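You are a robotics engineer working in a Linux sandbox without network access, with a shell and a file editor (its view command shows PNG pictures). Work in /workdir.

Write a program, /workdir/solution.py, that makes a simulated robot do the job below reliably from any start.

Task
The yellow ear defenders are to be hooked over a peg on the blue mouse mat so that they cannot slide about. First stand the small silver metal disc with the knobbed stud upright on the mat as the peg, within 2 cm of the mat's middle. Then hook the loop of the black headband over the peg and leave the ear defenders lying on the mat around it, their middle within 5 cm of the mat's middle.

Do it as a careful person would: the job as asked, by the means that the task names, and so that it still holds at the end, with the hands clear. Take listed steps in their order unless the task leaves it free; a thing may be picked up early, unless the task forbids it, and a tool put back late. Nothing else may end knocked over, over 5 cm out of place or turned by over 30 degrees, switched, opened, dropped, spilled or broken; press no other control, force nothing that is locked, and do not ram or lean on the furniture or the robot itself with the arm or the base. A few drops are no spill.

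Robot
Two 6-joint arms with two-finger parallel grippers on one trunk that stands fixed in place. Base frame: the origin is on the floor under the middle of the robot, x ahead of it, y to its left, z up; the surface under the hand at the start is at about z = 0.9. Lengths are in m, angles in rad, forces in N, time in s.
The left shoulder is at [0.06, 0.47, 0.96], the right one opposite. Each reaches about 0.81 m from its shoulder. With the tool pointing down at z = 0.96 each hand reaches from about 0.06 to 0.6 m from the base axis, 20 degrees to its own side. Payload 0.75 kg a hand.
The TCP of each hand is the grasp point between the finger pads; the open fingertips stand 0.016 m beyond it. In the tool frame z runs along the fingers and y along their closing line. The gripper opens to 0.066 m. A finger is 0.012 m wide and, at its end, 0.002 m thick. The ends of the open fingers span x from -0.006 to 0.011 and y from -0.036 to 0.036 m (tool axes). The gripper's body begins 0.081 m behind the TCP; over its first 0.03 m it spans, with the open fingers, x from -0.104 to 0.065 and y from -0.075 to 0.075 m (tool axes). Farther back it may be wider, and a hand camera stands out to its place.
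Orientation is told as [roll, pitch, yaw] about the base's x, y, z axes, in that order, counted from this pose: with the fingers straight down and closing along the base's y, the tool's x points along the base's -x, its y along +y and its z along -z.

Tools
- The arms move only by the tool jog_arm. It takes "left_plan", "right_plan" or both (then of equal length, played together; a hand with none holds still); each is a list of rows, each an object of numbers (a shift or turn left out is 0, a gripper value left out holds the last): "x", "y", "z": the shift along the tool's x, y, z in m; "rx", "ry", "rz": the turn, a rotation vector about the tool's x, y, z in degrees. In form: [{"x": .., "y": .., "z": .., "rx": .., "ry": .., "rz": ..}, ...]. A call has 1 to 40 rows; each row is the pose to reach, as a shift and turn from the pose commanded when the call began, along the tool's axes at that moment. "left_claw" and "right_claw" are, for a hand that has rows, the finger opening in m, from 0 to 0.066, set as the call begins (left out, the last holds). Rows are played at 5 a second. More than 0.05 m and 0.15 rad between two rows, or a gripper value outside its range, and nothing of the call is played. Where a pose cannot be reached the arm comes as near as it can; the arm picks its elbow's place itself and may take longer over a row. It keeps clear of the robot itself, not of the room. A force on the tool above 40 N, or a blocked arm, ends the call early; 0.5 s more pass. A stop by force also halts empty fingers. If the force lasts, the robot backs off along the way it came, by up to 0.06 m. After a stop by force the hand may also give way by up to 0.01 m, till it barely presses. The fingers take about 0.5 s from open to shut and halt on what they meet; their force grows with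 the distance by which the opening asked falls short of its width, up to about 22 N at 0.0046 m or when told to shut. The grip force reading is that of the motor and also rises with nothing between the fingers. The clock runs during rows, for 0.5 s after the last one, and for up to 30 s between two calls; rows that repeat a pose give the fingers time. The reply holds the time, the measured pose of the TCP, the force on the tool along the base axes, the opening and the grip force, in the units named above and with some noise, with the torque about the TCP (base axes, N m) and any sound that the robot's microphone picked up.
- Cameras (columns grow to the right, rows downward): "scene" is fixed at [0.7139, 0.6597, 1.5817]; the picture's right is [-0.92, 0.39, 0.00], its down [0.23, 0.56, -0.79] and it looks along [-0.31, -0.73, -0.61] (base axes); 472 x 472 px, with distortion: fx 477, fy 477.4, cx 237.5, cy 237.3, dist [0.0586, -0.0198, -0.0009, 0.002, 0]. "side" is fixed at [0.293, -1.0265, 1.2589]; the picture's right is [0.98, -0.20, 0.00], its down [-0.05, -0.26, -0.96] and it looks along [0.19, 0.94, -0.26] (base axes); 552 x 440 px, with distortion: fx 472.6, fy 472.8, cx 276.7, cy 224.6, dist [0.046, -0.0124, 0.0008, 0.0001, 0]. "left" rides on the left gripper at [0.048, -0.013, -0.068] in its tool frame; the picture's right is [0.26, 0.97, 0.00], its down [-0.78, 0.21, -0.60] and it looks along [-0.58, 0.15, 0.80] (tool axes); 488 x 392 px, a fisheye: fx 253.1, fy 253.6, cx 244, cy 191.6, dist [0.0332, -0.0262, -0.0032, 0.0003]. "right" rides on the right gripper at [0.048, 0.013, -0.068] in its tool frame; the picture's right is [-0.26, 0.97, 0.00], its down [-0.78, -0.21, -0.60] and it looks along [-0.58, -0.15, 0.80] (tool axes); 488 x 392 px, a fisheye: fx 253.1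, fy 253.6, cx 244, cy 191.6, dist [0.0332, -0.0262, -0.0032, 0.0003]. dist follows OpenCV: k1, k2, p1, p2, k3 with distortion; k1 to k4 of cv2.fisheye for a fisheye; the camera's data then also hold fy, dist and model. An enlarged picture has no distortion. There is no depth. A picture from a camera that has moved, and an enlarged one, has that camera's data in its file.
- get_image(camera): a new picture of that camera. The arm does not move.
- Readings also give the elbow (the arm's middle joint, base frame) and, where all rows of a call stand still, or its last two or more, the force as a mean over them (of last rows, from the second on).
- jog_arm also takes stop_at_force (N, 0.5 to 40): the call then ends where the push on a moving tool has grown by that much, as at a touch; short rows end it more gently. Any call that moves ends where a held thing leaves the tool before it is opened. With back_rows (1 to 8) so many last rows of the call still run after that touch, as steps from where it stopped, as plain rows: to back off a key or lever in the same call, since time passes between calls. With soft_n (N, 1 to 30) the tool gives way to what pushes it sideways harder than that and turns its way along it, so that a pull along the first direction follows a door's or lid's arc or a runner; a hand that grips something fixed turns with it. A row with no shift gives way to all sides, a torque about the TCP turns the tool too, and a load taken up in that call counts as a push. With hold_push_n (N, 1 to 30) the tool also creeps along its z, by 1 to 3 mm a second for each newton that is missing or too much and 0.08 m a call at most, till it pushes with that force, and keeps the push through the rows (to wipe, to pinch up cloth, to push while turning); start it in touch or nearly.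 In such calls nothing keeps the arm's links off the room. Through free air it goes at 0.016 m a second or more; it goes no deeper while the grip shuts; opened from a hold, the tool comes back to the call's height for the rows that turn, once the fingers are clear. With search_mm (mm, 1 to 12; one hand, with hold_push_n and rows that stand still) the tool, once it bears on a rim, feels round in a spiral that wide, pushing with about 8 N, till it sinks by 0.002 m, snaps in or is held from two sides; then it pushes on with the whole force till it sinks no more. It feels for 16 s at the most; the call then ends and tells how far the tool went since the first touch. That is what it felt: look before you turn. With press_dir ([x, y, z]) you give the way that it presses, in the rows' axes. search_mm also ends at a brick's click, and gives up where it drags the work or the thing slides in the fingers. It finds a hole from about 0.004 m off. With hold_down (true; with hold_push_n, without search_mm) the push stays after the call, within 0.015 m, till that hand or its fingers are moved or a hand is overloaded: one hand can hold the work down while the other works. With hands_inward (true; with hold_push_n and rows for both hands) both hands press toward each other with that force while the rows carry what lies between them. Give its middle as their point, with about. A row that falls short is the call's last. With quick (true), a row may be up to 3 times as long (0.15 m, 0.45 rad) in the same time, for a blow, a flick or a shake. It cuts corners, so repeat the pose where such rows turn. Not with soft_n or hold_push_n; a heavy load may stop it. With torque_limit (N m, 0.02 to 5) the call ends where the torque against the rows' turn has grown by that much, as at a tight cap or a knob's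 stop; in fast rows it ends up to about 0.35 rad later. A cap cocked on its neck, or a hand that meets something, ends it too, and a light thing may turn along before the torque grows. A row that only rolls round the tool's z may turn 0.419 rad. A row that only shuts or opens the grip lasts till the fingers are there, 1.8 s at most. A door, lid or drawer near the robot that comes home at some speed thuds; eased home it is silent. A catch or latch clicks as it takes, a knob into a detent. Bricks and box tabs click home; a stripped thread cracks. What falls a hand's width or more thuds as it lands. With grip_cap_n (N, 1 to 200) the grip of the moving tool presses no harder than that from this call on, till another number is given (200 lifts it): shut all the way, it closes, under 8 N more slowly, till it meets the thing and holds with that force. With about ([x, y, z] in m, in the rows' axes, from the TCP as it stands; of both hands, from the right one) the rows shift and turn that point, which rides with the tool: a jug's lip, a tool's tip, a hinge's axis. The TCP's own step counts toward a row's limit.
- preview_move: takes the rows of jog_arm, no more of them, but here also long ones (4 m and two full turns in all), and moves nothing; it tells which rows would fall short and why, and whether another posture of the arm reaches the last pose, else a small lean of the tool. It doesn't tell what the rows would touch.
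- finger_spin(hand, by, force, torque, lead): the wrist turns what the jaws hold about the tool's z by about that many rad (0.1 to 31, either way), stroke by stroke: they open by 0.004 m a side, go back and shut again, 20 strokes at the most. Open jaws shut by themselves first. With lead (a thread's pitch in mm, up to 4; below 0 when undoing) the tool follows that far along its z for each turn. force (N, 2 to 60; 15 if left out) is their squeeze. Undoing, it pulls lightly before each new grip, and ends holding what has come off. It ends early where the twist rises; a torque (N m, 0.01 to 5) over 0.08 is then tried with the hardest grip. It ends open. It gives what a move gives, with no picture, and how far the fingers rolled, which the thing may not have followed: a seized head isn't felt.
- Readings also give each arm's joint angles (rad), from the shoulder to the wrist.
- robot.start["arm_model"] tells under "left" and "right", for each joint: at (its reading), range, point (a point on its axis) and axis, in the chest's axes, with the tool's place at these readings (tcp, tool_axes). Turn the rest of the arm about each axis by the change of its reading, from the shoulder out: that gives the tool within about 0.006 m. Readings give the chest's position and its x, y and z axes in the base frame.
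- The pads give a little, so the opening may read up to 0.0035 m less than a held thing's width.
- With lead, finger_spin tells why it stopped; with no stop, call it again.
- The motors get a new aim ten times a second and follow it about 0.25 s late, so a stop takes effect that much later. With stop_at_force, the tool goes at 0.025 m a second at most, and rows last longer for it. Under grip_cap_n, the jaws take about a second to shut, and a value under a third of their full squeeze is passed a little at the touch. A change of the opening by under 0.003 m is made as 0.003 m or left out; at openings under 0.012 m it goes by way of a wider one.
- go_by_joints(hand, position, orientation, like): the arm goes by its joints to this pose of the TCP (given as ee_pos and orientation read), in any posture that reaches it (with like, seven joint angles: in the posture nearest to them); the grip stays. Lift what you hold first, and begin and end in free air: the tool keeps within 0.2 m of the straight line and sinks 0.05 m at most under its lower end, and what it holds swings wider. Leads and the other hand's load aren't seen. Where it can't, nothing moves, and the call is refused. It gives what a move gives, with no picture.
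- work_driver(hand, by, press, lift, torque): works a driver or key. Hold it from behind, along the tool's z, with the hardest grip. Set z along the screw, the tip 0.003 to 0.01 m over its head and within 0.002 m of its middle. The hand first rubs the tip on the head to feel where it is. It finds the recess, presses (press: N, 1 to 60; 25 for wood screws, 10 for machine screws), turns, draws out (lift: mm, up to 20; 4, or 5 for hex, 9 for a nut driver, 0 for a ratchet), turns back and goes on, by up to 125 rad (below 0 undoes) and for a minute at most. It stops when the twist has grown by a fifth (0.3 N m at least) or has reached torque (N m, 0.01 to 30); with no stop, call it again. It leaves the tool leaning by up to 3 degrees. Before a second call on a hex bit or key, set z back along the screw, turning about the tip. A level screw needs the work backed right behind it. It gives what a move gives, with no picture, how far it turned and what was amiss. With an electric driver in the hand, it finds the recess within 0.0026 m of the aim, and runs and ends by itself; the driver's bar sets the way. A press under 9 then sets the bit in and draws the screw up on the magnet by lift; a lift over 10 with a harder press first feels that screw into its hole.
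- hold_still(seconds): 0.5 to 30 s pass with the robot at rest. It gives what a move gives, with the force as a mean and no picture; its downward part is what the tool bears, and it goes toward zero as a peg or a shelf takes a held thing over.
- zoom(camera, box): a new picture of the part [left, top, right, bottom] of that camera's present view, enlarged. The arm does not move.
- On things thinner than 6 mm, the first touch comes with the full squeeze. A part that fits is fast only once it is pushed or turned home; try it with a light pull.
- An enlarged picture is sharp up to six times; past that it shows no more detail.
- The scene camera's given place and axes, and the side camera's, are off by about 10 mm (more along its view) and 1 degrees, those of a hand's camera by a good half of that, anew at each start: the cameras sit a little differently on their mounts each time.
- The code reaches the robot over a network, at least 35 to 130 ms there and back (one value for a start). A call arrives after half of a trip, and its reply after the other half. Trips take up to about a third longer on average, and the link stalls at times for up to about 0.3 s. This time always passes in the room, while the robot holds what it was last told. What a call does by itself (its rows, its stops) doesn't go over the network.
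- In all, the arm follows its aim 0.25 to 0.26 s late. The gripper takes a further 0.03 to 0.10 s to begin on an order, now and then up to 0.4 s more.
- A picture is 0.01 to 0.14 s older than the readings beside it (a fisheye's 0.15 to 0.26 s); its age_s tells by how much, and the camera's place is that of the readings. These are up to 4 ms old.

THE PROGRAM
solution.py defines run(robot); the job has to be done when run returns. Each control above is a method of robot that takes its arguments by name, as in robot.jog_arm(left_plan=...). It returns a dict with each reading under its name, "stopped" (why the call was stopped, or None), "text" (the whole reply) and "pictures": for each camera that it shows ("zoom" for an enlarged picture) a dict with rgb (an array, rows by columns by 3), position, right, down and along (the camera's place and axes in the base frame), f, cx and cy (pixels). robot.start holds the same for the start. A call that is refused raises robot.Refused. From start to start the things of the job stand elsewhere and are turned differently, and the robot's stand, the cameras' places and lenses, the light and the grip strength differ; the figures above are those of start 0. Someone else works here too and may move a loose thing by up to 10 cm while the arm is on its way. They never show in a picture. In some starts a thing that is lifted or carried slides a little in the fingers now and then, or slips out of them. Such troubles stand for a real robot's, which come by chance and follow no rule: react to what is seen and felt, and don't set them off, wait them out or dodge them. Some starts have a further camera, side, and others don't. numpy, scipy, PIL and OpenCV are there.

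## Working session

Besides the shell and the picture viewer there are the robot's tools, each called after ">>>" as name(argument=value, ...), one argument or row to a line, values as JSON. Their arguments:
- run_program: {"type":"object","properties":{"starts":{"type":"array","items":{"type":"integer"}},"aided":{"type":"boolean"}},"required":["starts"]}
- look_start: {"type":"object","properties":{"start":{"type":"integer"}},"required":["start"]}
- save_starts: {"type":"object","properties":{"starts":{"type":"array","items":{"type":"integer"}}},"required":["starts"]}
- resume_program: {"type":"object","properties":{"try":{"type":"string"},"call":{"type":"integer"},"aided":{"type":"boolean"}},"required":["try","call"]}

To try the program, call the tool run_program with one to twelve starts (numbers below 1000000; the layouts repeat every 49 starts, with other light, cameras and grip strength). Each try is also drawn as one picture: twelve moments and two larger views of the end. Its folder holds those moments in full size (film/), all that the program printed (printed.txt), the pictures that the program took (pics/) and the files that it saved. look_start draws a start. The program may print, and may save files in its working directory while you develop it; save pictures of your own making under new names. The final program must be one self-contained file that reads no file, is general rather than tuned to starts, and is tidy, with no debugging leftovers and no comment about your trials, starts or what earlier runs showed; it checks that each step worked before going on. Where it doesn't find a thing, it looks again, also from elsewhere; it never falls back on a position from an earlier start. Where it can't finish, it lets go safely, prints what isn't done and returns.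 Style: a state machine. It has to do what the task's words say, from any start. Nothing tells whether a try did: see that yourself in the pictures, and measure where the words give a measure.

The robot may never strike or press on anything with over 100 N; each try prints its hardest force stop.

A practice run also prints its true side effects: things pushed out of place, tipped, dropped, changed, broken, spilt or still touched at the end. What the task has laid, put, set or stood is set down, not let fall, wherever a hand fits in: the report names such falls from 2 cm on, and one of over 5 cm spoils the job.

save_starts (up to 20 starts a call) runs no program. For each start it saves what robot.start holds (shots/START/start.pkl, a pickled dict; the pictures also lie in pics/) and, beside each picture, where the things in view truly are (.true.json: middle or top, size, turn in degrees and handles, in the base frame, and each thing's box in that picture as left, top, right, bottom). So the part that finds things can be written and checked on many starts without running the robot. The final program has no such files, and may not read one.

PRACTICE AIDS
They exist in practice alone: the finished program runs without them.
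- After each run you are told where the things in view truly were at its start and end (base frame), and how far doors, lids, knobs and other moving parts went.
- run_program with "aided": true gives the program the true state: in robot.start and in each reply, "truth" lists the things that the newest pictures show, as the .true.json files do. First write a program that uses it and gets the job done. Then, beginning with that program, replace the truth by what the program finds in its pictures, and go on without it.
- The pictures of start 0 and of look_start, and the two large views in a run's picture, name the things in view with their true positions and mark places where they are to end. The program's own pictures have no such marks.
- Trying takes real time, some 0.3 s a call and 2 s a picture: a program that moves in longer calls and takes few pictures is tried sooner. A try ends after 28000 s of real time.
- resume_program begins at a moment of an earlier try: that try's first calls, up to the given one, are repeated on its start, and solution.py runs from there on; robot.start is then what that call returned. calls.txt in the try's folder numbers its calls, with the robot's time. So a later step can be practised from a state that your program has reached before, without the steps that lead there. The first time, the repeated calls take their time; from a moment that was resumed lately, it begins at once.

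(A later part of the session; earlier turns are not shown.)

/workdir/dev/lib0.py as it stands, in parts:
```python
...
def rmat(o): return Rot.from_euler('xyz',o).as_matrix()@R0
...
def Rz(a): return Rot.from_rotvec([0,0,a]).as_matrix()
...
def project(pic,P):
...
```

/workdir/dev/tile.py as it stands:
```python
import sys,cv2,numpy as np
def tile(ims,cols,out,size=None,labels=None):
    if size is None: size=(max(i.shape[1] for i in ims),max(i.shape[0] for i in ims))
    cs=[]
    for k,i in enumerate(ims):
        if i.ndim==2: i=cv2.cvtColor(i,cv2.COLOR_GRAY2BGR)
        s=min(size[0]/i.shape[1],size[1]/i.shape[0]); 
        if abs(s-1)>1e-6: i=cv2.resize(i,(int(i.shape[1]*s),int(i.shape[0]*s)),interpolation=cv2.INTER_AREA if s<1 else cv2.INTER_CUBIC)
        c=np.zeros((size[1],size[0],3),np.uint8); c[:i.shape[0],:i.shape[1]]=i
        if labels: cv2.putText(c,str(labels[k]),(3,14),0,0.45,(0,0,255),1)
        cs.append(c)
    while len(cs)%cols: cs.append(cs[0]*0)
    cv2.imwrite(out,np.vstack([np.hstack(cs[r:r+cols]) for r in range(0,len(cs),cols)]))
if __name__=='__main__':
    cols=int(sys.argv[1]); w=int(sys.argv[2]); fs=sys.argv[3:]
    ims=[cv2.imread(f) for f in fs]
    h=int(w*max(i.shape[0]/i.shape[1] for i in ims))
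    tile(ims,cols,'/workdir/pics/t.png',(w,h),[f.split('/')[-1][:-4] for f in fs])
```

>>> run_program(
  starts=[3,14,30],
  aided=true,
)

```text
start 3: the program ran to its end; ended at 85 s after 83 calls; force stops 0; side effects: none; picture: runs/005_start3/film.png
truly, at the start (base frame, m): pull-off dolly middle [0.261, 0.202, 0.922], turned -140.0 degrees; mouse mat middle [0.378, -0.056, 0.902], turned -11.0 degrees; ear defenders middle [0.476, 0.328, 0.941], turned 93.0 degrees; gravel cup middle [0.45, 0.553, 0.955], turned 0.0 degrees; analyser bench front third drawer middle [0.419, -0.14, 0.768], slid to 0.0 (shut 0.0, open 0.38); analyser bench front second drawer middle [0.419, 0.54, 0.768], slid to 0.0 (shut 0.0, open 0.38)
truly, at the end (base frame, m): pull-off dolly middle [0.261, 0.202, 0.922], turned -140.0 degrees; mouse mat middle [0.378, -0.056, 0.902], turned -11.0 degrees; ear defenders middle [0.476, 0.328, 0.941], turned 93.0 degrees; gravel cup middle [0.45, 0.553, 0.955], turned 0.0 degrees; computer mouse middle [0.55, -0.45, 0.919], turned -90.0 degrees
truly, parts that move: analyser bench front third drawer slides from 0 (shut) to 380 (open) mm: 0 at the start, 0 to 0 on the way, 0 at the end; analyser bench front second drawer slides from 0 (shut) to 380 (open) mm: 0 at the start, 0 to 0 on the way, 0 at the end
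4] F [5.7, 8.5, 0.7] T [0.3, -0.19, -0.03] w 0.0499 0.1 None
grip t 34.5 [0.257, -0.2128, 1.051] [ 0.  -8.5 52.5] F [4.2, 8.0, 0.1] T [0.31, -0.22, -0.05] w 0.0301 0.0 None
grip t 36.2 [0.257, -0.213, 1.0511] [ 0.  -8.5 52.4] F [3.0, 4.2, -1.2] T [0.33, -0.2, 0.01] w 0.0121 0.1 None
grip t 37.9 [0.2569, -0.2131, 1.0513] [ 0.  -8.5 52.4] F [4.1, 6.5, -0.9] T [0.31, -0.19, -0.03] w 0.0 25.9 None
grip t 39.8 [0.2568, -0.2132, 1.0514] [ 0.  -8.5 52.4] F [3.8, 5.2, -0.2] T [0.27, -0.17, -0.02] w 0.066 0.1 None
 t 42.2 [0.2959, -0.4017, 1.153] [ 1.1 -0.5  0.5] F [-9.1, -1.4, -11.0] T [0.23, -0.34, 0.04] w 0.066 0.1 None
left0 t 44.0 [0.3165, 0.0494, 1.0537] [  0.    1.1 -58.5] F [-11.5, 20.2, -10.2] T [-0.08, -0.03, -0.01] w 0.066 0.0 None
left1 t 46.2 [0.3177, 0.0463, 1.003] [  0.    2.4 -58.6] F [12.1, -17.6, 4.6] T [0.29, 0.17, -0.04] w 0.066 0.0 None
left2 t 48.8 [0.3172, 0.0463, 1.0935] [  0.    0.9 -58.7] F [-12.3, 21.4, -12.9] T [-0.29, -0.16, 0.01] w 0.066 0.0 None
left3 t 51.8 [0.3179, 0.0444, 1.0392] [  0.1 -17.2 -58.7] F [11.2, -17.7, 4.9] T [0.32, 0.17, 0.0] w 0.066 0.0 None
left4 t 54.3 [0.3009, 0.0708, 1.0229] [ -0.3 -32.6 -58.5] F [7.0, -13.4, 2.7] T [0.33, 0.13, -0.03] w 0.066 0.0 None
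left5 t 57.5 [0.3469, -0.0041, 1.0524] [ -9.1 -10.6 -18.4] F [-14.6, 21.4, -11.5] T [-0.24, -0.27, -0.03] w 0.066 0.0 None
left6 t 60.5 [0.3473, -0.0045, 1.0524] [  9.  -10.7 -99.5] F [-10.7, 18.1, -8.5] T [-0.29, -0.26, 0.05] w 0.066 0.1 None
left7 t 64.2 [0.3492, -0.0076, 1.0528] [-14.1   0.   31.1] F [-6.6, 10.8, -4.1] T [0.12, 0.12, -0.05] w 0.066 0.1 None
left8 t 68.5 [0.3502, -0.0088, 1.0502] [  13.9    0.  -148.7] F [-4.2, 7.5, -3.4] T [-0.15, -0.17, 0.08] w 0.066 0.0 None
left9 t 71.8 [0.276, 0.1123, 1.0454] [  0.1  -7.8 -59.1] F [9.0, -15.1, 5.3] T [0.06, 0.09, 0.0] w 0.066 0.0 None
grip t 74.6 [0.2759, 0.1128, 1.0453] [  0.1  -7.8 -58.9] F [9.3, -13.3, 4.1] T [0.17, 0.18, -0.01] w 0.0499 0.2 None
grip t 76.3 [0.2757, 0.1131, 1.0455] [  0.1  -7.8 -59. ] F [8.4, -13.2, 4.6] T [0.2, 0.22, -0.03] w 0.0301 0.0 None
grip t 78.0 [0.2749, 0.1128, 1.0456] [ -0.1  -7.8 -59. ] F [3.4, -8.3, -0.5] T [-0.12, -0.2, 0.03] w 0.0121 0.1 None
grip t 79.7 [0.2749, 0.1131, 1.0452] [ -0.1  -7.8 -59. ] F [8.3, -14.5, 6.1] T [0.33, 0.3, 0.0] w 0.0 25.9 None
grip t 81.7 [0.2751, 0.1133, 1.0454] [  0.   -7.9 -59. ] F [4.9, -7.0, 0.3] T [0.08, 0.13, 0.01] w 0.066 0.0 None
 t 84.6 [0.2994, 0.4038, 1.1461] [-1.3  0.7 -0.1] F [1.3, -0.8, -7.7] T [-0.11, -0.38, 0.07] w 0.066 0.1 None

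start 14: the program ran to its end; ended at 84 s after 81 calls; force stops 0; side effects: none; picture: runs/005_start14/film.png
truly, at the start (base frame, m): pull-off dolly middle [0.297, 0.083, 0.922], turned -132.0 degrees; mouse mat middle [0.468, 0.004, 0.902], turned -88.0 degrees; ear defenders middle [0.568, 0.298, 0.941], turned -22.0 degrees; computer mouse middle [0.55, -0.2, 0.919], turned -90.0 degrees; analyser bench front third drawer middle [0.419, 0.11, 0.768], slid to 0.0 (shut 0.0, open 0.38); gravel cup middle [0.45, 0.536, 0.955], turned 0.0 degrees
truly, at the end (base frame, m): pull-off dolly middle [0.297, 0.083, 0.922], turned -132.0 degrees; mouse mat middle [0.468, 0.004, 0.902], turned -88.0 degrees; ear defenders middle [0.568, 0.298, 0.941], turned -22.0 degrees; gravel cup middle [0.45, 0.536, 0.955], turned 0.0 degrees; computer mouse middle [0.55, -0.2, 0.919], turned -90.0 degrees; analyser bench front fourth drawer middle [0.419, -0.57, 0.768], slid to 0.0 (shut 0.0, open 0.38)
truly, parts that move: analyser bench front third drawer slides from 0 (shut) to 380 (open) mm: 0 at the start, 0 to 0 on the way, 0 at the end; analyser bench front fourth drawer slides from 0 (shut) to 380 (open) mm: 0 at the start, 0 to 0 on the way, 0 at the end
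2] T [-0.33, 0.16, -0.01] w 0.0502 0.0 None
grip t 32.5 [0.3396, -0.1461, 1.0439] [-0.1 -7.8 49.3] F [6.6, 7.1, -0.8] T [0.26, -0.09, -0.01] w 0.03 0.0 None
grip t 34.3 [0.3394, -0.1463, 1.0439] [-0.1 -7.9 49.3] F [6.8, 6.5, -0.4] T [0.24, -0.14, 0.01] w 0.0122 0.0 None
grip t 36.0 [0.3393, -0.1464, 1.0441] [-0.1 -7.9 49.3] F [6.6, 6.7, -0.3] T [0.21, -0.15, 0.05] w 0.0 23.3 None
grip t 38.7 [0.339, -0.146, 1.0444] [ 0.  -7.8 49.3] F [-2.6, -2.4, -1.7] T [0.15, -0.26, -0.02] w 0.0661 0.1 None
 t 41.5 [0.2997, -0.4009, 1.1479] [1.2 0.4 0.2] F [0.9, 1.4, -8.1] T [0.03, -0.32, -0.08] w 0.0661 0.0 None
left0 t 43.2 [0.3883, 0.0969, 1.0541] [ -0.2   1.1 -48.6] F [-16.9, 19.0, -9.8] T [0.14, 0.25, 0.0] w 0.0661 0.0 None
left1 t 45.5 [0.3906, 0.093, 0.9972] [ -0.1   2.7 -48.7] F [18.5, -20.8, 5.4] T [0.17, 0.33, 0.04] w 0.0661 0.1 None
left2 t 48.1 [0.3895, 0.0945, 1.0933] [ -0.1   0.8 -48.7] F [-15.3, 18.1, -12.5] T [-0.36, -0.21, -0.04] w 0.0661 0.0 None
left3 t 51.2 [0.391, 0.0924, 1.0388] [  0.1 -17.3 -48.7] F [14.1, -17.1, 5.0] T [0.36, 0.22, 0.0] w 0.0661 0.1 None
left4 t 53.8 [0.3705, 0.115, 1.0222] [  0.1 -32.3 -48.7] F [11.0, -13.7, 1.4] T [0.31, 0.17, -0.03] w 0.0661 0.2 None
left5 t 57.0 [0.4289, 0.0503, 1.0521] [ -9.3 -11.   -8.3] F [-18.5, 21.9, -12.0] T [-0.39, -0.17, -0.07] w 0.0661 0.1 None
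left6 t 60.1 [0.4291, 0.0487, 1.0504] [  9.1 -10.8 -89.4] F [8.1, -8.7, 8.9] T [0.38, 0.29, 0.03] w 0.0661 0.0 None
left7 t 63.8 [0.4285, 0.0492, 1.0513] [-13.9  -0.1  40.8] F [-13.9, 15.7, -9.3] T [-0.27, -0.15, -0.03] w 0.0661 0.0 None
left8 t 68.1 [0.4284, 0.0488, 1.0496] [ 1.370e+01 -1.000e-01 -1.388e+02] F [-14.4, 16.5, -10.3] T [-0.2, -0.33, 0.04] w 0.0661 0.1 None
left9 t 71.3 [0.3379, 0.1519, 1.0451] [  0.1  -7.8 -49.3] F [11.6, -14.5, 5.6] T [0.22, 0.32, 0.01] w 0.0661 0.1 None
grip t 73.9 [0.3378, 0.1522, 1.0451] [ -0.1  -7.8 -48.8] F [9.6, -12.2, 5.0] T [0.31, 0.11, 0.05] w 0.0502 0.0 None
grip t 75.4 [0.338, 0.1526, 1.0451] [  0.   -7.8 -48.8] F [8.1, -8.6, 1.1] T [-0.1, 0.03, -0.02] w 0.03 0.0 None
grip t 77.1 [0.3379, 0.1529, 1.0451] [ -0.1  -7.8 -48.8] F [10.1, -12.3, 5.3] T [0.3, 0.1, 0.03] w 0.0122 0.1 None
grip t 78.8 [0.3379, 0.1532, 1.0453] [  0.   -7.8 -48.8] F [7.4, -7.3, 1.2] T [-0.16, 0.02, -0.02] w 0.0 23.4 None
grip t 80.8 [0.338, 0.1533, 1.0456] [  0.1  -7.8 -48.9] F [4.4, -3.4, -3.0] T [-0.2, -0.01, -0.01] w 0.0661 0.1 None
 t 83.5 [0.2996, 0.4026, 1.1443] [-1.2  0.4 -0.1] F [2.0, -0.4, -7.7] T [-0.03, -0.39, 0.07] w 0.0661 0.0 None

start 30: the program ran to its end; ended at 80 s after 81 calls; force stops 0; side effects: none; picture: runs/005_start30/film.png
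truly, at the start (base frame, m): pull-off dolly middle [0.29, -0.125, 0.922], turned 56.0 degrees; mouse mat middle [0.521, -0.057, 0.902], turned -80.0 degrees; ear defenders middle [0.413, 0.267, 0.941], turned -61.0 degrees; analyser bench front third drawer middle [0.419, -0.24, 0.768], slid to 0.0 (shut 0.0, open 0.38); gravel cup middle [0.45, 0.437, 0.955], turned 0.0 degrees
truly, at the end (base frame, m): pull-off dolly middle [0.29, -0.125, 0.922], turned 56.0 degrees; mouse mat middle [0.521, -0.057, 0.902], turned -80.0 degrees; ear defenders middle [0.413, 0.267, 0.941], turned -61.0 degrees; gravel cup middle [0.45, 0.437, 0.955], turned 0.0 degrees; computer mouse middle [0.55, -0.55, 0.919], turned -90.0 degrees; analyser bench front third drawer middle [0.419, -0.24, 0.768], slid to 0.0 (shut 0.0, open 0.38)
truly, parts that move: analyser bench front third drawer slides from 0 (shut) to 380 (open) mm: 0 at the start, 0 to 0 on the way, 0 at the end; analyser bench front second drawer slides from 0 (shut) to 380 (open) mm: 0 at the start, 0 to 0 on the way, 0 at the end
9 0.1 None
grip t 33.4 [0.374, -0.1889, 1.0447] [ 0.  -7.8 41.6] F [10.0, 7.7, 2.1] T [0.1, -0.02, 0.04] w 0.0499 0.0 None
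grip t 35.0 [0.3737, -0.1891, 1.0448] [ 0.  -7.8 41.7] F [10.2, 8.2, 2.0] T [0.15, -0.06, 0.01] w 0.0301 0.0 None
grip t 36.6 [0.3737, -0.1891, 1.0451] [ 0.  -7.8 41.7] F [4.3, 3.3, -1.4] T [0.16, -0.13, -0.01] w 0.0122 0.0 None
grip t 38.2 [0.3734, -0.1891, 1.0455] [ 0.  -7.9 41.7] F [3.8, 3.2, -2.3] T [0.2, -0.13, -0.01] w 0.0 25.8 None
grip t 40.1 [0.3734, -0.1891, 1.0458] [ 0.  -7.9 41.7] F [4.1, 4.8, -1.5] T [0.21, -0.11, 0.0] w 0.0659 0.0 None
 t 42.5 [0.2998, -0.4017, 1.1463] [0.7 0.3 0.4] F [0.6, 0.9, -8.3] T [-0.03, -0.33, 0.02] w 0.0659 0.0 None
left0 t 44.5 [0.4031, 0.0795, 1.0536] [ -0.1   0.9 -48.6] F [-17.9, 20.6, -11.7] T [-0.33, -0.15, -0.08] w 0.0659 0.1 None
left1 t 46.7 [0.404, 0.0779, 0.9955] [ -0.1   2.9 -48.7] F [21.9, -23.3, 6.8] T [0.15, 0.27, -0.01] w 0.0659 0.0 None
it found no way there; nothing moved
left3 t 48.9 [0.4389, 0.0388, 1.0304] [  0.1 -16.4 -48.7] F [10.1, -10.1, 0.8] T [0.18, 0.26, -0.02] w 0.0659 0.0 None
left4 t 51.5 [0.4246, 0.0545, 1.0162] [  0.  -32.1 -48.7] F [13.2, -14.6, 3.3] T [0.23, 0.16, 0.0] w 0.0659 0.1 None
left5 t 54.1 [0.428, 0.0502, 1.0516] [ -9.1 -10.8  -8.3] F [-18.1, 19.6, -10.4] T [-0.21, -0.24, -0.01] w 0.0659 0.0 None
left6 t 57.0 [0.4288, 0.0487, 1.0512] [  9.1 -10.7 -89.6] F [1.3, -1.6, 2.6] T [0.1, 0.09, 0.02] w 0.0659 0.1 None
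left7 t 60.5 [0.428, 0.0496, 1.051] [-13.7  -0.1  40.9] F [-17.4, 19.6, -11.7] T [-0.22, -0.22, 0.02] w 0.0659 0.0 None
left8 t 64.7 [0.4288, 0.0493, 1.0508] [ 1.380e+01  1.000e-01 -1.387e+02] F [-7.9, 10.3, -5.4] T [0.06, -0.05, 0.03] w 0.0659 0.0 None
left9 t 67.7 [0.3919, 0.091, 1.0385] [  0.1  -7.4 -49.2] F [17.2, -19.6, 7.4] T [0.17, 0.06, -0.03] w 0.0659 0.0 None
grip t 70.3 [0.3916, 0.0913, 1.0387] [  0.1  -7.4 -48.8] F [13.2, -13.5, 3.3] T [-0.02, 0.14, -0.03] w 0.0499 0.0 None
grip t 72.0 [0.3913, 0.0915, 1.0385] [  0.1  -7.3 -48.8] F [6.4, -7.4, -1.0] T [-0.04, 0.0, -0.04] w 0.0301 0.1 None
grip t 73.6 [0.3913, 0.0915, 1.039] [  0.1  -7.4 -48.8] F [5.9, -6.1, -1.5] T [-0.1, -0.06, -0.01] w 0.0122 0.0 None
grip t 75.0 [0.3915, 0.0914, 1.039] [  0.1  -7.4 -48.8] F [9.4, -11.2, 3.0] T [0.1, 0.13, -0.03] w 0.0 25.8 None
grip t 76.8 [0.3914, 0.0914, 1.0393] [  0.1  -7.4 -48.8] F [10.5, -10.9, 2.5] T [0.13, 0.12, 0.02] w 0.0659 0.1 None
 t 79.8 [0.2998, 0.4017, 1.1508] [-1.6 -0.5 -0.3] F [9.0, -3.6, 4.4] T [-0.15, -0.27, 0.0] w 0.0659 0.0 None
```

View /workdir/pics/t.png

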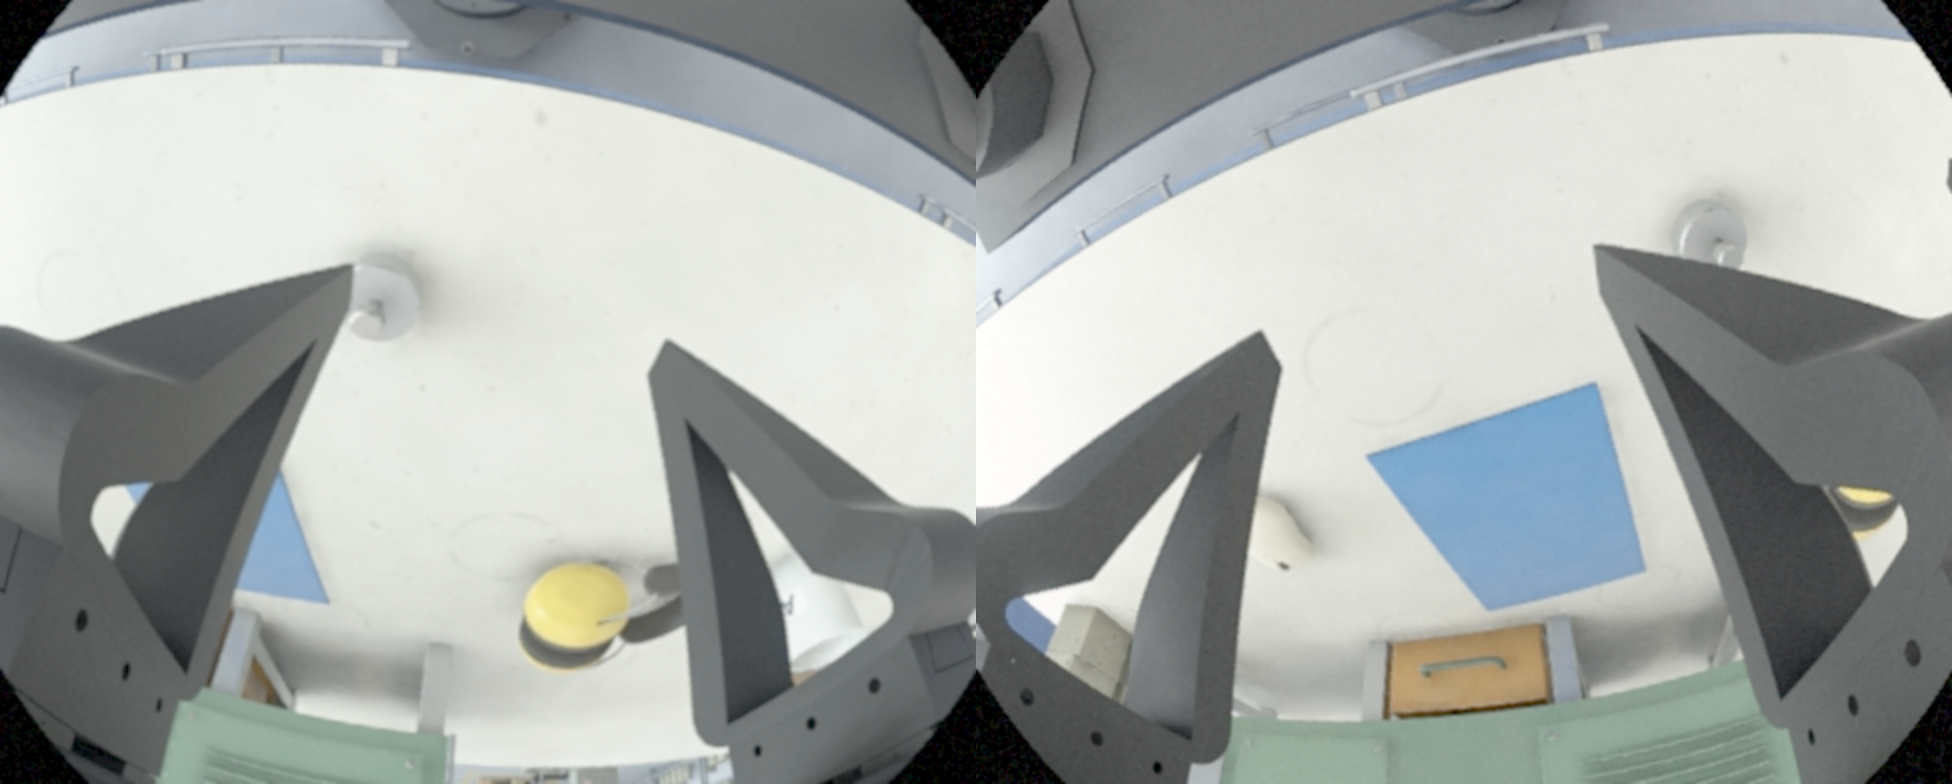

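```bash
cd /workdir && cat > dev/cal1.py <<'E'
import sys,pickle,glob,numpy as np,cv2
sys.path.insert(0,'dev')
from lib0 import *
from scipy.optimize import least_squares
from scipy.ndimage import map_coordinates
from tile import tile
np.set_printoptions(precision=1,suppress=True,linewidth=200)
def rays(pic,uv):
    uv=np.atleast_2d(uv); x=(uv[:,0]-pic['cx'])/pic['f']; y=(uv[:,1]-pic['cy'])/pic.get('fy',pic['f']); d=pic['dist']
    td=np.hypot(x,y); t=td.copy()
    for _ in range(20): t2=t*t; t=td/(1+t2*(d[0]+t2*(d[1]+t2*(d[2]+t2*d[3]))))
    return np.c_[x/td*np.sin(t),y/td*np.sin(t),np.cos(t)]
def matedges(pic):
    im=pic['rgb'].astype(np.float32); bl=(im[...,2]-im[...,0])/(im[...,2]+im[...,0]+20)
    m=((bl>0.25)&(im[...,2]>70)).astype(np.uint8); m=cv2.morphologyEx(m,cv2.MORPH_OPEN,np.ones((3,3)))
    cs,_=cv2.findContours(m,cv2.RETR_LIST,cv2.CHAIN_APPROX_NONE)
    P=np.vstack([c[:,0] for c in cs if len(c)>40]).astype(float)
    g=cv2.GaussianBlur(m.astype(np.float32),(0,0),2); gx=cv2.Sobel(g,-1,1,0); gy=cv2.Sobel(g,-1,0,1)
    n=-np.c_[gx[P[:,1].astype(int),P[:,0].astype(int)],gy[P[:,1].astype(int),P[:,0].astype(int)]]; n/=np.linalg.norm(n,axis=1)[:,None]+1e-9
    s=np.arange(-5,5.1,0.5); Q=P[:,None]+s[None,:,None]*n[:,None]
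    pr=map_coordinates(im[...,0],[Q[...,1],Q[...,0]],order=1)
    ok=(pr[:,-1]>pr[:,0]+50)&(P[:,0]>6)&(P[:,0]<482)&(P[:,1]>6)&(P[:,1]<386)
    f=(pr-pr[:,:1])/(pr[:,-1:]-pr[:,:1]+1e-6); off=5.25-np.clip(f,0,1).sum(1)*0.5
    return (P+off[:,None]*n)[ok]
if __name__=='__main__':
  res={}
  for run in sorted(glob.glob('runs/005_*')):
    L=pickle.load(open(run+'/log.pkl','rb')); T={t['name']:t for t in L[0][1]['truth']}
    m=T['mouse mat']; c=np.array(m['centre']); yaw=np.radians(m['yaw'])
    print(run)
    for tag,r in L:
        if not isinstance(tag,str) or not tag[:-1] in('left','right'): continue
        h=tag[:-1]; pic=r['pictures'][h]; E=matedges(pic); D=rays(pic,E)
        M=np.array([pic['right'],pic['down'],pic['along']]).T; tcp=np.array(r[h+'_ee_pos']); Rt=rmat(r[h+'_orientation'])
        def f(x,keep=slice(None)):
            dR=Rot.from_rotvec(x[:3]).as_matrix(); o=tcp+dR@(pic['position']-tcp)+x[3:]; d=D[keep]@(dR@M).T
            t=(0.903-o[2])/np.minimum(d[:,2],-0.05); q=np.abs((o+t[:,None]*d-c)@Rz(yaw))
            return np.r_[np.maximum(q[:,0]-0.15,q[:,1]-0.1)*np.abs(d[:,2])/t*253,x[:3]*3,x[3:]*30]
        keep=np.abs(f(np.zeros(6))[:-6])<25
        x=np.zeros(6)
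        for sc in (5,1.5,0.5): s=least_squares(f,x,loss='cauchy',f_scale=sc,args=(keep,)); x=s.x
        e=f(x,keep)[:-6]; inl=np.abs(e)<1.5; sd=np.sqrt(np.diag(np.linalg.inv(s.jac.T@s.jac)))*2
        S=np.array([0.06,0.47 if h=='left' else -0.47]); az=np.arctan2(*(tcp[:2]-S)[::-1]); A=Rz(az)
        print(tag.ljust(7),inl.sum(),'%.2f'%e[inl].std(),'rot(rad,tan,z)',np.degrees(x[:3]@A),'t',x[3:]@A*1000,'| tool rot',np.degrees(x[:3]@Rt),'t',x[3:]@Rt*1000,'sd %.1f %.1f'%(np.degrees(sd[:3].max()),sd[3:].max()*1000))
        res[(run,tag)]=(x,sd,r)
  pickle.dump(res,open('dev/cal1.pkl','wb'))
E
python3 dev/cal1.py
```

```text
runs/005_start14Traceback (most recent call last):
  File "/workdir/dev/cal1.py", line 34, in <module>
    M=np.array([pic['right'],pic['down'],pic['along']]).T; tcp=np.array(r[h+'_ee_pos']); Rt=rmat(r[h+'_orientation'])
                                                                        ~^^^^^^^^^^^^^
KeyError: 'right_ee_pos'
```

```bash
cd /workdir && python3 - <<'E'
import pickle
L=pickle.load(open('runs/005_start14/log.pkl','rb'))
print([ (k,v) for k,v in L[4][1].items() if k not in('pictures','truth')])
s=open('dev/cal1.py').read()
s=s.replace("    for tag,r in L:\n","    last={}\n    for tag,r in L:\n        last.update(r); r=dict(last)\n")
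open('dev/cal1.py','w').write(s)
E
python3 dev/cal1.py
```

```text
[('stopped', None), ('text', 'taken'), ('taken', '')]
runs/005_start14
right0  522 0.12 rot(rad,tan,z) [-1.4 -1.9 -0.2] t [ 0.7  6.  -1.5] | tool rot [ 1.3 -1.9  0.2] t [-0.7  6.   1.4] sd 0.6 2.7
right1  546 0.10 rot(rad,tan,z) [-1.4 -1.9  0. ] t [ 0.6  5.9 -1.6] | tool rot [ 1.4 -1.9  0.1] t [-0.6  5.9  1.5] sd 0.5 2.1
right3  616 0.38 rot(rad,tan,z) [-6.4 -7.2  0.4] t [ -6.4   7.1 -30.5] | tool rot [ 6.  -7.2 -2.3] t [15.1  7.  27.2] sd 0.4 1.5
right4  599 0.21 rot(rad,tan,z) [-5.6 -6.2  0.1] t [  4.8   3.7 -28.9] | tool rot [ 4.7 -6.1 -3.2] t [11.5  3.6 27. ] sd 0.3 1.2
right5  358 0.51 rot(rad,tan,z) [-1.8 -7.5  2.8] t [-19.6  -0.3 -11.7] | tool rot [ 5.6 -5.1 -3.2] t [17.1 13.7  6.6] sd 0.5 2.1
right6  538 0.11 rot(rad,tan,z) [-1.4 -1.7 -0.3] t [ 2.9  7.9 -0.3] | tool rot [ 0.  -2.2 -0.1] t [3.  7.8 1. ] sd 0.3 1.4
right7  423 0.42 rot(rad,tan,z) [ 1.1 -5.6 -1.3] t [-11.7  -3.1 -10.2] | tool rot [ 5.6 -0.8  1.5] t [ 3.1 13.8  7.1] sd 0.3 1.0
right8  503 0.11 rot(rad,tan,z) [-1.2 -1.3 -0.2] t [5.8 8.  0.2] | tool rot [-1.3 -1.3 -0.1] t [8.  5.7 1.1] sd 0.5 1.5
right9  423 0.28 rot(rad,tan,z) [-7.6 -7.3 -0.3] t [  8.9   5.4 -47.8] | tool rot [ 7.5 -7.4 -0.7] t [-2.4  5.5 48.6] sd 0.5 2.1
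left0   463 0.13 rot(rad,tan,z) [ 0.2  2.  -5. ] t [-4.8  4.9 -1.4] | tool rot [-0.3  2.   5. ] t [4.8 4.9 1.5] sd 0.6 2.1
left1   504 0.14 rot(rad,tan,z) [-0.1  2.1 -5.1] t [-4.5  5.1 -1.2] | tool rot [-0.2  2.1  5.1] t [4.5 5.1 1.4] sd 0.5 1.7
left2   356 0.48 rot(rad,tan,z) [ 1.6 -4.4 -5.2] t [-24.8   3.7 -28.2] | tool rot [-1.7 -4.4  5.2] t [24.5  3.8 28.4] sd 0.9 2.3
left3   466 0.25 rot(rad,tan,z) [ 9.8 -4.6 -4.9] t [-13.2  -2.6 -43.6] | tool rot [-7.9 -4.6  7.6] t [25.6 -2.7 37.7] sd 0.7 2.7
left4   475 0.21 rot(rad,tan,z) [ 6.5 -0.5 -4. ] t [ -0.7   2.4 -25.8] | tool rot [-3.4 -0.5  6.8] t [14.4  2.4 21.4] sd 0.7 3.0
left5   515 0.11 rot(rad,tan,z) [ 1.4  2.3 -4.9] t [-3.6  4.1 -2.8] | tool rot [-1.6  1.6  5. ] t [0.6 5.8 1.8] sd 0.3 1.4
left6   449 0.36 rot(rad,tan,z) [-1.1 -1.7 -4. ] t [-30.5  24.6  -5.1] | tool rot [ 0.5 -2.6  3.6] t [39.5 -0.8 -2.4] sd 0.4 1.6
left7   467 0.13 rot(rad,tan,z) [ 1.4  2.1 -5. ] t [-3.4  3.9 -2.7] | tool rot [-2.1 -0.2  5.2] t [-3.9  4.   1.8] sd 0.6 1.7
left8   431 0.43 rot(rad,tan,z) [-0.5 -2.3 -3. ] t [-21.9   9.  -16. ] | tool rot [-2.3 -1.2  2.8] t [  9.1 -25.1  10.3] sd 0.4 1.1
left9   337 0.69 rot(rad,tan,z) [ 2.2 -2.7 -6. ] t [ -3.9   7.2 -31.3] | tool rot [-1.3 -2.7  6.2] t [ 8.1  7.2 30.5] sd 0.6 2.4
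runs/005_start3
right0  426 0.13 rot(rad,tan,z) [ 5.1 -0.6 -4.4] t [-0.7  3.8 -0.2] | tool rot [-5.2 -0.6  4.1] t [0.7 3.8 0.2] sd 0.4 1.8
right1  444 0.12 rot(rad,tan,z) [ 5.  -0.5 -5. ] t [-0.1  4.  -0.2] | tool rot [-5.2 -0.5  4.8] t [0.1 4.  0.2] sd 0.4 1.4
right2  394 0.15 rot(rad,tan,z) [ 5.  -0.6 -3.7] t [-1.4  3.7 -0.5] | tool rot [-5.1 -0.6  3.5] t [1.3 3.7 0.6] sd 0.5 2.5
right3  449 0.49 rot(rad,tan,z) [ 4.6 -5.7 -5.6] t [ -8.1  15.3 -20.4] | tool rot [-2.6 -5.7  6.8] t [14.  15.4 16.9] sd 0.5 1.5
right4  404 0.51 rot(rad,tan,z) [ 6.4 -4.7 -6.1] t [  1.4  10.2 -18.1] | tool rot [-2.  -4.7  8.6] t [ 8.8 10.3 15.9] sd 0.3 1.5
right5  396 0.39 rot(rad,tan,z) [10.8 -2.4 -0.6] t [ -3.2 -23.5  -6.7] | tool rot [-6.4 -8.4  3.2] t [ 18.7 -14.9   5.8] sd 0.4 2.1
right6  490 0.12 rot(rad,tan,z) [ 5.5 -0.5 -4.3] t [-1.1 -0.3  0.6] | tool rot [-3.7  2.4  5.5] t [ 0.5 -0.8 -0.8] sd 0.4 2.1
right7  382 0.14 rot(rad,tan,z) [ 6.3  0.2 -4. ] t [-1.5  4.2  1.4] | tool rot [-0.2 -5.1  5.5] t [-4.2  1.2 -1.7] sd 1.4 3.9
right8  399 0.12 rot(rad,tan,z) [ 5.4  0.1 -4.2] t [-2.3 -1.7  0.3] | tool rot [0.1 4.3 5.4] t [-1.6 -2.1 -0.8] sd 0.7 2.4
right9  331 0.56 rot(rad,tan,z) [ 3.5 -5.9 -7.1] t [  1.8  23.7 -31.6] | tool rot [-2.4 -5.9  7.5] t [ 3.  23.7 31.5] sd 0.5 1.6
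left0   441 0.49 rot(rad,tan,z) [ 0.4 -3.4  2.3] t [-12.4   6.  -22.7] | tool rot [-0.3 -3.4 -2.3] t [12.1  6.  22.9] sd 0.6 1.7
left1   411 0.41 rot(rad,tan,z) [ 0.6 -6.3  2.6] t [-12.2   1.1 -33.4] | tool rot [-0.5 -6.3 -2.7] t [10.7  1.1 33.9] sd 0.6 1.4
left2   430 0.48 rot(rad,tan,z) [ 0.2 -4.2  2.5] t [-18.4   6.3 -26.1] | tool rot [-0.2 -4.2 -2.5] t [17.9  6.3 26.4] sd 0.7 2.2
left3   391 0.47 rot(rad,tan,z) [-0.6 -2.6  2.1] t [ -6.    6.1 -20.5] | tool rot [-0.1 -2.6 -2.2] t [11.7  6.1 17.8] sd 0.5 1.3
left4   452 0.54 rot(rad,tan,z) [-1.5 -1.6  1.8] t [  2.7   5.6 -19.6] | tool rot [ 0.3 -1.6 -2.3] t [ 8.2  5.7 18. ] sd 0.3 1.1
left5   493 0.10 rot(rad,tan,z) [0.2 1.3 1.9] t [-4.2  6.6 -5.8] | tool rot [-1.3  0.6 -1.8] t [-0.1  8.6  4.6] sd 0.4 2.3
left6   403 0.58 rot(rad,tan,z) [-0.3 -3.5  2.1] t [-10.4   3.2 -13.2] | tool rot [-2.4 -2.5 -2.1] t [12.2 -6.  10.3] sd 0.3 1.3
left7   505 0.17 rot(rad,tan,z) [0.  0.9 1.7] t [-7.8  1.8 -7.6] | tool rot [-0.9 -0.4 -1.6] t [-1.8  9.5  5.5] sd 0.6 2.4
left8   447 0.41 rot(rad,tan,z) [-2.1 -1.   1.7] t [  4.2  10.1 -10.5] | tool rot [-1.  -1.6 -2.1] t [10.1  1.5 11.2] sd 0.3 2.1
left9   433 0.57 rot(rad,tan,z) [-0.  -2.9  2.8] t [  0.5   4.6 -29.1] | tool rot [-0.4 -2.9 -2.8] t [ 3.4  4.6 28.9] sd 0.5 1.4
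runs/005_start30
right0  480 0.37 rot(rad,tan,z) [ 0.7 -8.7 -3.4] t [-22.   -2.9 -11.2] | tool rot [-0.8 -8.7  3.4] t [21.8 -2.9 11.6] sd 0.4 1.4
right1  635 0.12 rot(rad,tan,z) [-2.8 -2.4 -4.7] t [-4.6 16.1  7.5] | tool rot [ 2.6 -2.4  4.8] t [ 4.9 16.1 -7.3] sd 0.3 1.2
right2  568 0.12 rot(rad,tan,z) [-2.3 -2.5 -5.7] t [-5.8 17.1  7.2] | tool rot [ 2.3 -2.5  5.7] t [ 5.9 17.  -7.2] sd 0.4 2.2
right3  547 0.37 rot(rad,tan,z) [ 1.  -8.1 -2.4] t [-18.2  -1.1 -12.7] | tool rot [-0.2 -8.1  2.6] t [21.1 -1.1  6.7] sd 0.3 1.2
right4  670 0.16 rot(rad,tan,z) [ 0.6 -2.5 -3.1] t [-7.8 16.7  5.4] | tool rot [ 1.2 -2.5  2.9] t [ 3.6 16.7 -8.7] sd 0.4 1.5
right5  484 0.39 rot(rad,tan,z) [-4.5 -9.7 -4.5] t [-27.3  10.5 -20.5] | tool rot [10.4 -4.   3.3] t [17.5 28.1 13.4] sd 0.4 1.6
right6  528 0.10 rot(rad,tan,z) [-1.2 -2.4 -4.9] t [ 1.  21.4  9.3] | tool rot [ 0.3 -3.4  4.5] t [11.2 18.5 -8.8] sd 0.3 1.6
right7  437 0.34 rot(rad,tan,z) [ 2.2 -5.7 -5.6] t [-22.3 -21.    3. ] | tool rot [ 5.7 -0.8  6. ] t [21.  20.9 -8.3] sd 0.3 1.6
right8  495 0.09 rot(rad,tan,z) [-1.  -2.5 -4.9] t [11.1 17.8 12.4] | tool rot [-2.5 -2.1  4.5] t [17.8 13.9 -9.3] sd 0.5 2.0
right9  488 0.27 rot(rad,tan,z) [-4.9 -9.2 -3.7] t [  4.7  -3.5 -45.5] | tool rot [ 5.3 -9.2  3. ] t [ 1.5 -3.4 45.7] sd 0.4 2.3
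left0   333 0.10 rot(rad,tan,z) [ 0.2 -0.1 -0.5] t [-12.3  -4.1  14.7] | tool rot [-0.3 -0.1  0.5] t [ 12.6  -4.1 -14.5] sd 0.6 3.2
left1   354 0.10 rot(rad,tan,z) [ 0.2 -0.2 -0.5] t [-11.8  -3.4  14.9] | tool rot [-0.2 -0.2  0.5] t [ 12.5  -3.4 -14.3] sd 0.5 2.6
left3   503 0.11 rot(rad,tan,z) [ 0.5 -0.2 -0.6] t [-17.1  -4.    9.7] | tool rot [-0.3 -0.2  0.7] t [ 13.6  -4.  -14.2] sd 0.7 2.3
left4   518 0.11 rot(rad,tan,z) [ 0.6 -0.2 -0.5] t [-18.5  -3.8   4.2] | tool rot [-0.2 -0.2  0.8] t [ 13.4  -3.7 -13.4] sd 0.5 2.1
left5   641 0.13 rot(rad,tan,z) [ 0.2 -0.  -0.6] t [-10.5 -11.   13.1] | tool rot [-0.  -0.1  0.6] t [ 12.5  -4.  -15.2] sd 0.4 1.9
left6   602 0.21 rot(rad,tan,z) [-1.6 -3.9 -0.4] t [-19.9   6.6 -13.9] | tool rot [-1.2 -4.1 -0. ] t [21.6 -9.5  8.7] sd 0.4 1.1
left7   410 0.14 rot(rad,tan,z) [ 0.  -0.1 -0.6] t [  0.9 -13.   16.1] | tool rot [0.1 0.1 0.6] t [ 12.9  -4.8 -15.5] sd 0.9 3.3
left8   434 0.10 rot(rad,tan,z) [ 0.3 -0.  -0.6] t [-5.9 14.  14.4] | tool rot [-0.   0.2  0.6] t [ 14.   -2.3 -15.3] sd 0.7 2.6
left9   327 0.11 rot(rad,tan,z) [ 0.4 -0.2 -0.5] t [-14.2  -3.8  12.1] | tool rot [-0.3 -0.2  0.6] t [ 12.5  -3.9 -13.8] sd 0.6 3.4
```

```bash
cd /workdir && cat > dev/fing.py <<'E'
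import sys,pickle,glob,numpy as np,cv2
sys.path.insert(0,'dev')
from lib0 import *
from tile import tile
np.set_printoptions(precision=4,suppress=True,linewidth=200)
out=[]
for h in ('left','right'):
    acc=0
    for i in range(40):
        s=pickle.load(open(f'shots/{i}/start.pkl','rb')); p=s['pictures'][h]
        acc=acc+(p['rgb'].max(2)<75)/40
        if i==0:
            R=rmat(s[h+'_orientation']); t=np.array(s[h+'_ee_pos'])
            print(h,(p['position']-t)@R,p['right']@R,p['down']@R,p['along']@R)
            pts=np.array([[x,y,0.016] for x in(-0.006,0.006) for y in (-0.033,0.033)])
            uv=project(p,pts@R.T+t); print(uv)
    im=cv2.cvtColor((acc*255).astype(np.uint8),cv2.COLOR_GRAY2BGR)
    for u in uv: cv2.circle(im,tuple(int(round(a)) for a in u),2,(0,0,255),-1)
    out.append(im)
L=pickle.load(open('runs/005_start14/log.pkl','rb'))
for h in ('left',):
  for tag,r in L:
    if tag=='open' and h in r['pictures']: out.append((255*(r['pictures'][h]['rgb'][:,:,::-1]/255.)**0.6).astype(np.uint8))
tile(out[:6],3,'pics/t.png')
E
python3 dev/fing.py
```

```text
left [ 0.0467 -0.0117 -0.0677] [0.257  0.9664 0.0008] [-0.7755  0.2068 -0.5964] [-0.5766  0.1526  0.8027]
[[156.4171 157.0287]
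 [314.2752 192.1202]
 [159.0202 129.167 ]
 [326.129  168.7845]]
right [ 0.0487  0.0126 -0.0671] [-0.2563  0.9666  0.0008] [-0.7755 -0.2051 -0.597 ] [-0.5769 -0.1536  0.8022]
[[173.6033 196.6909]
 [330.528  162.4483]
 [161.7647 173.7818]
 [328.0172 134.9942]]
```

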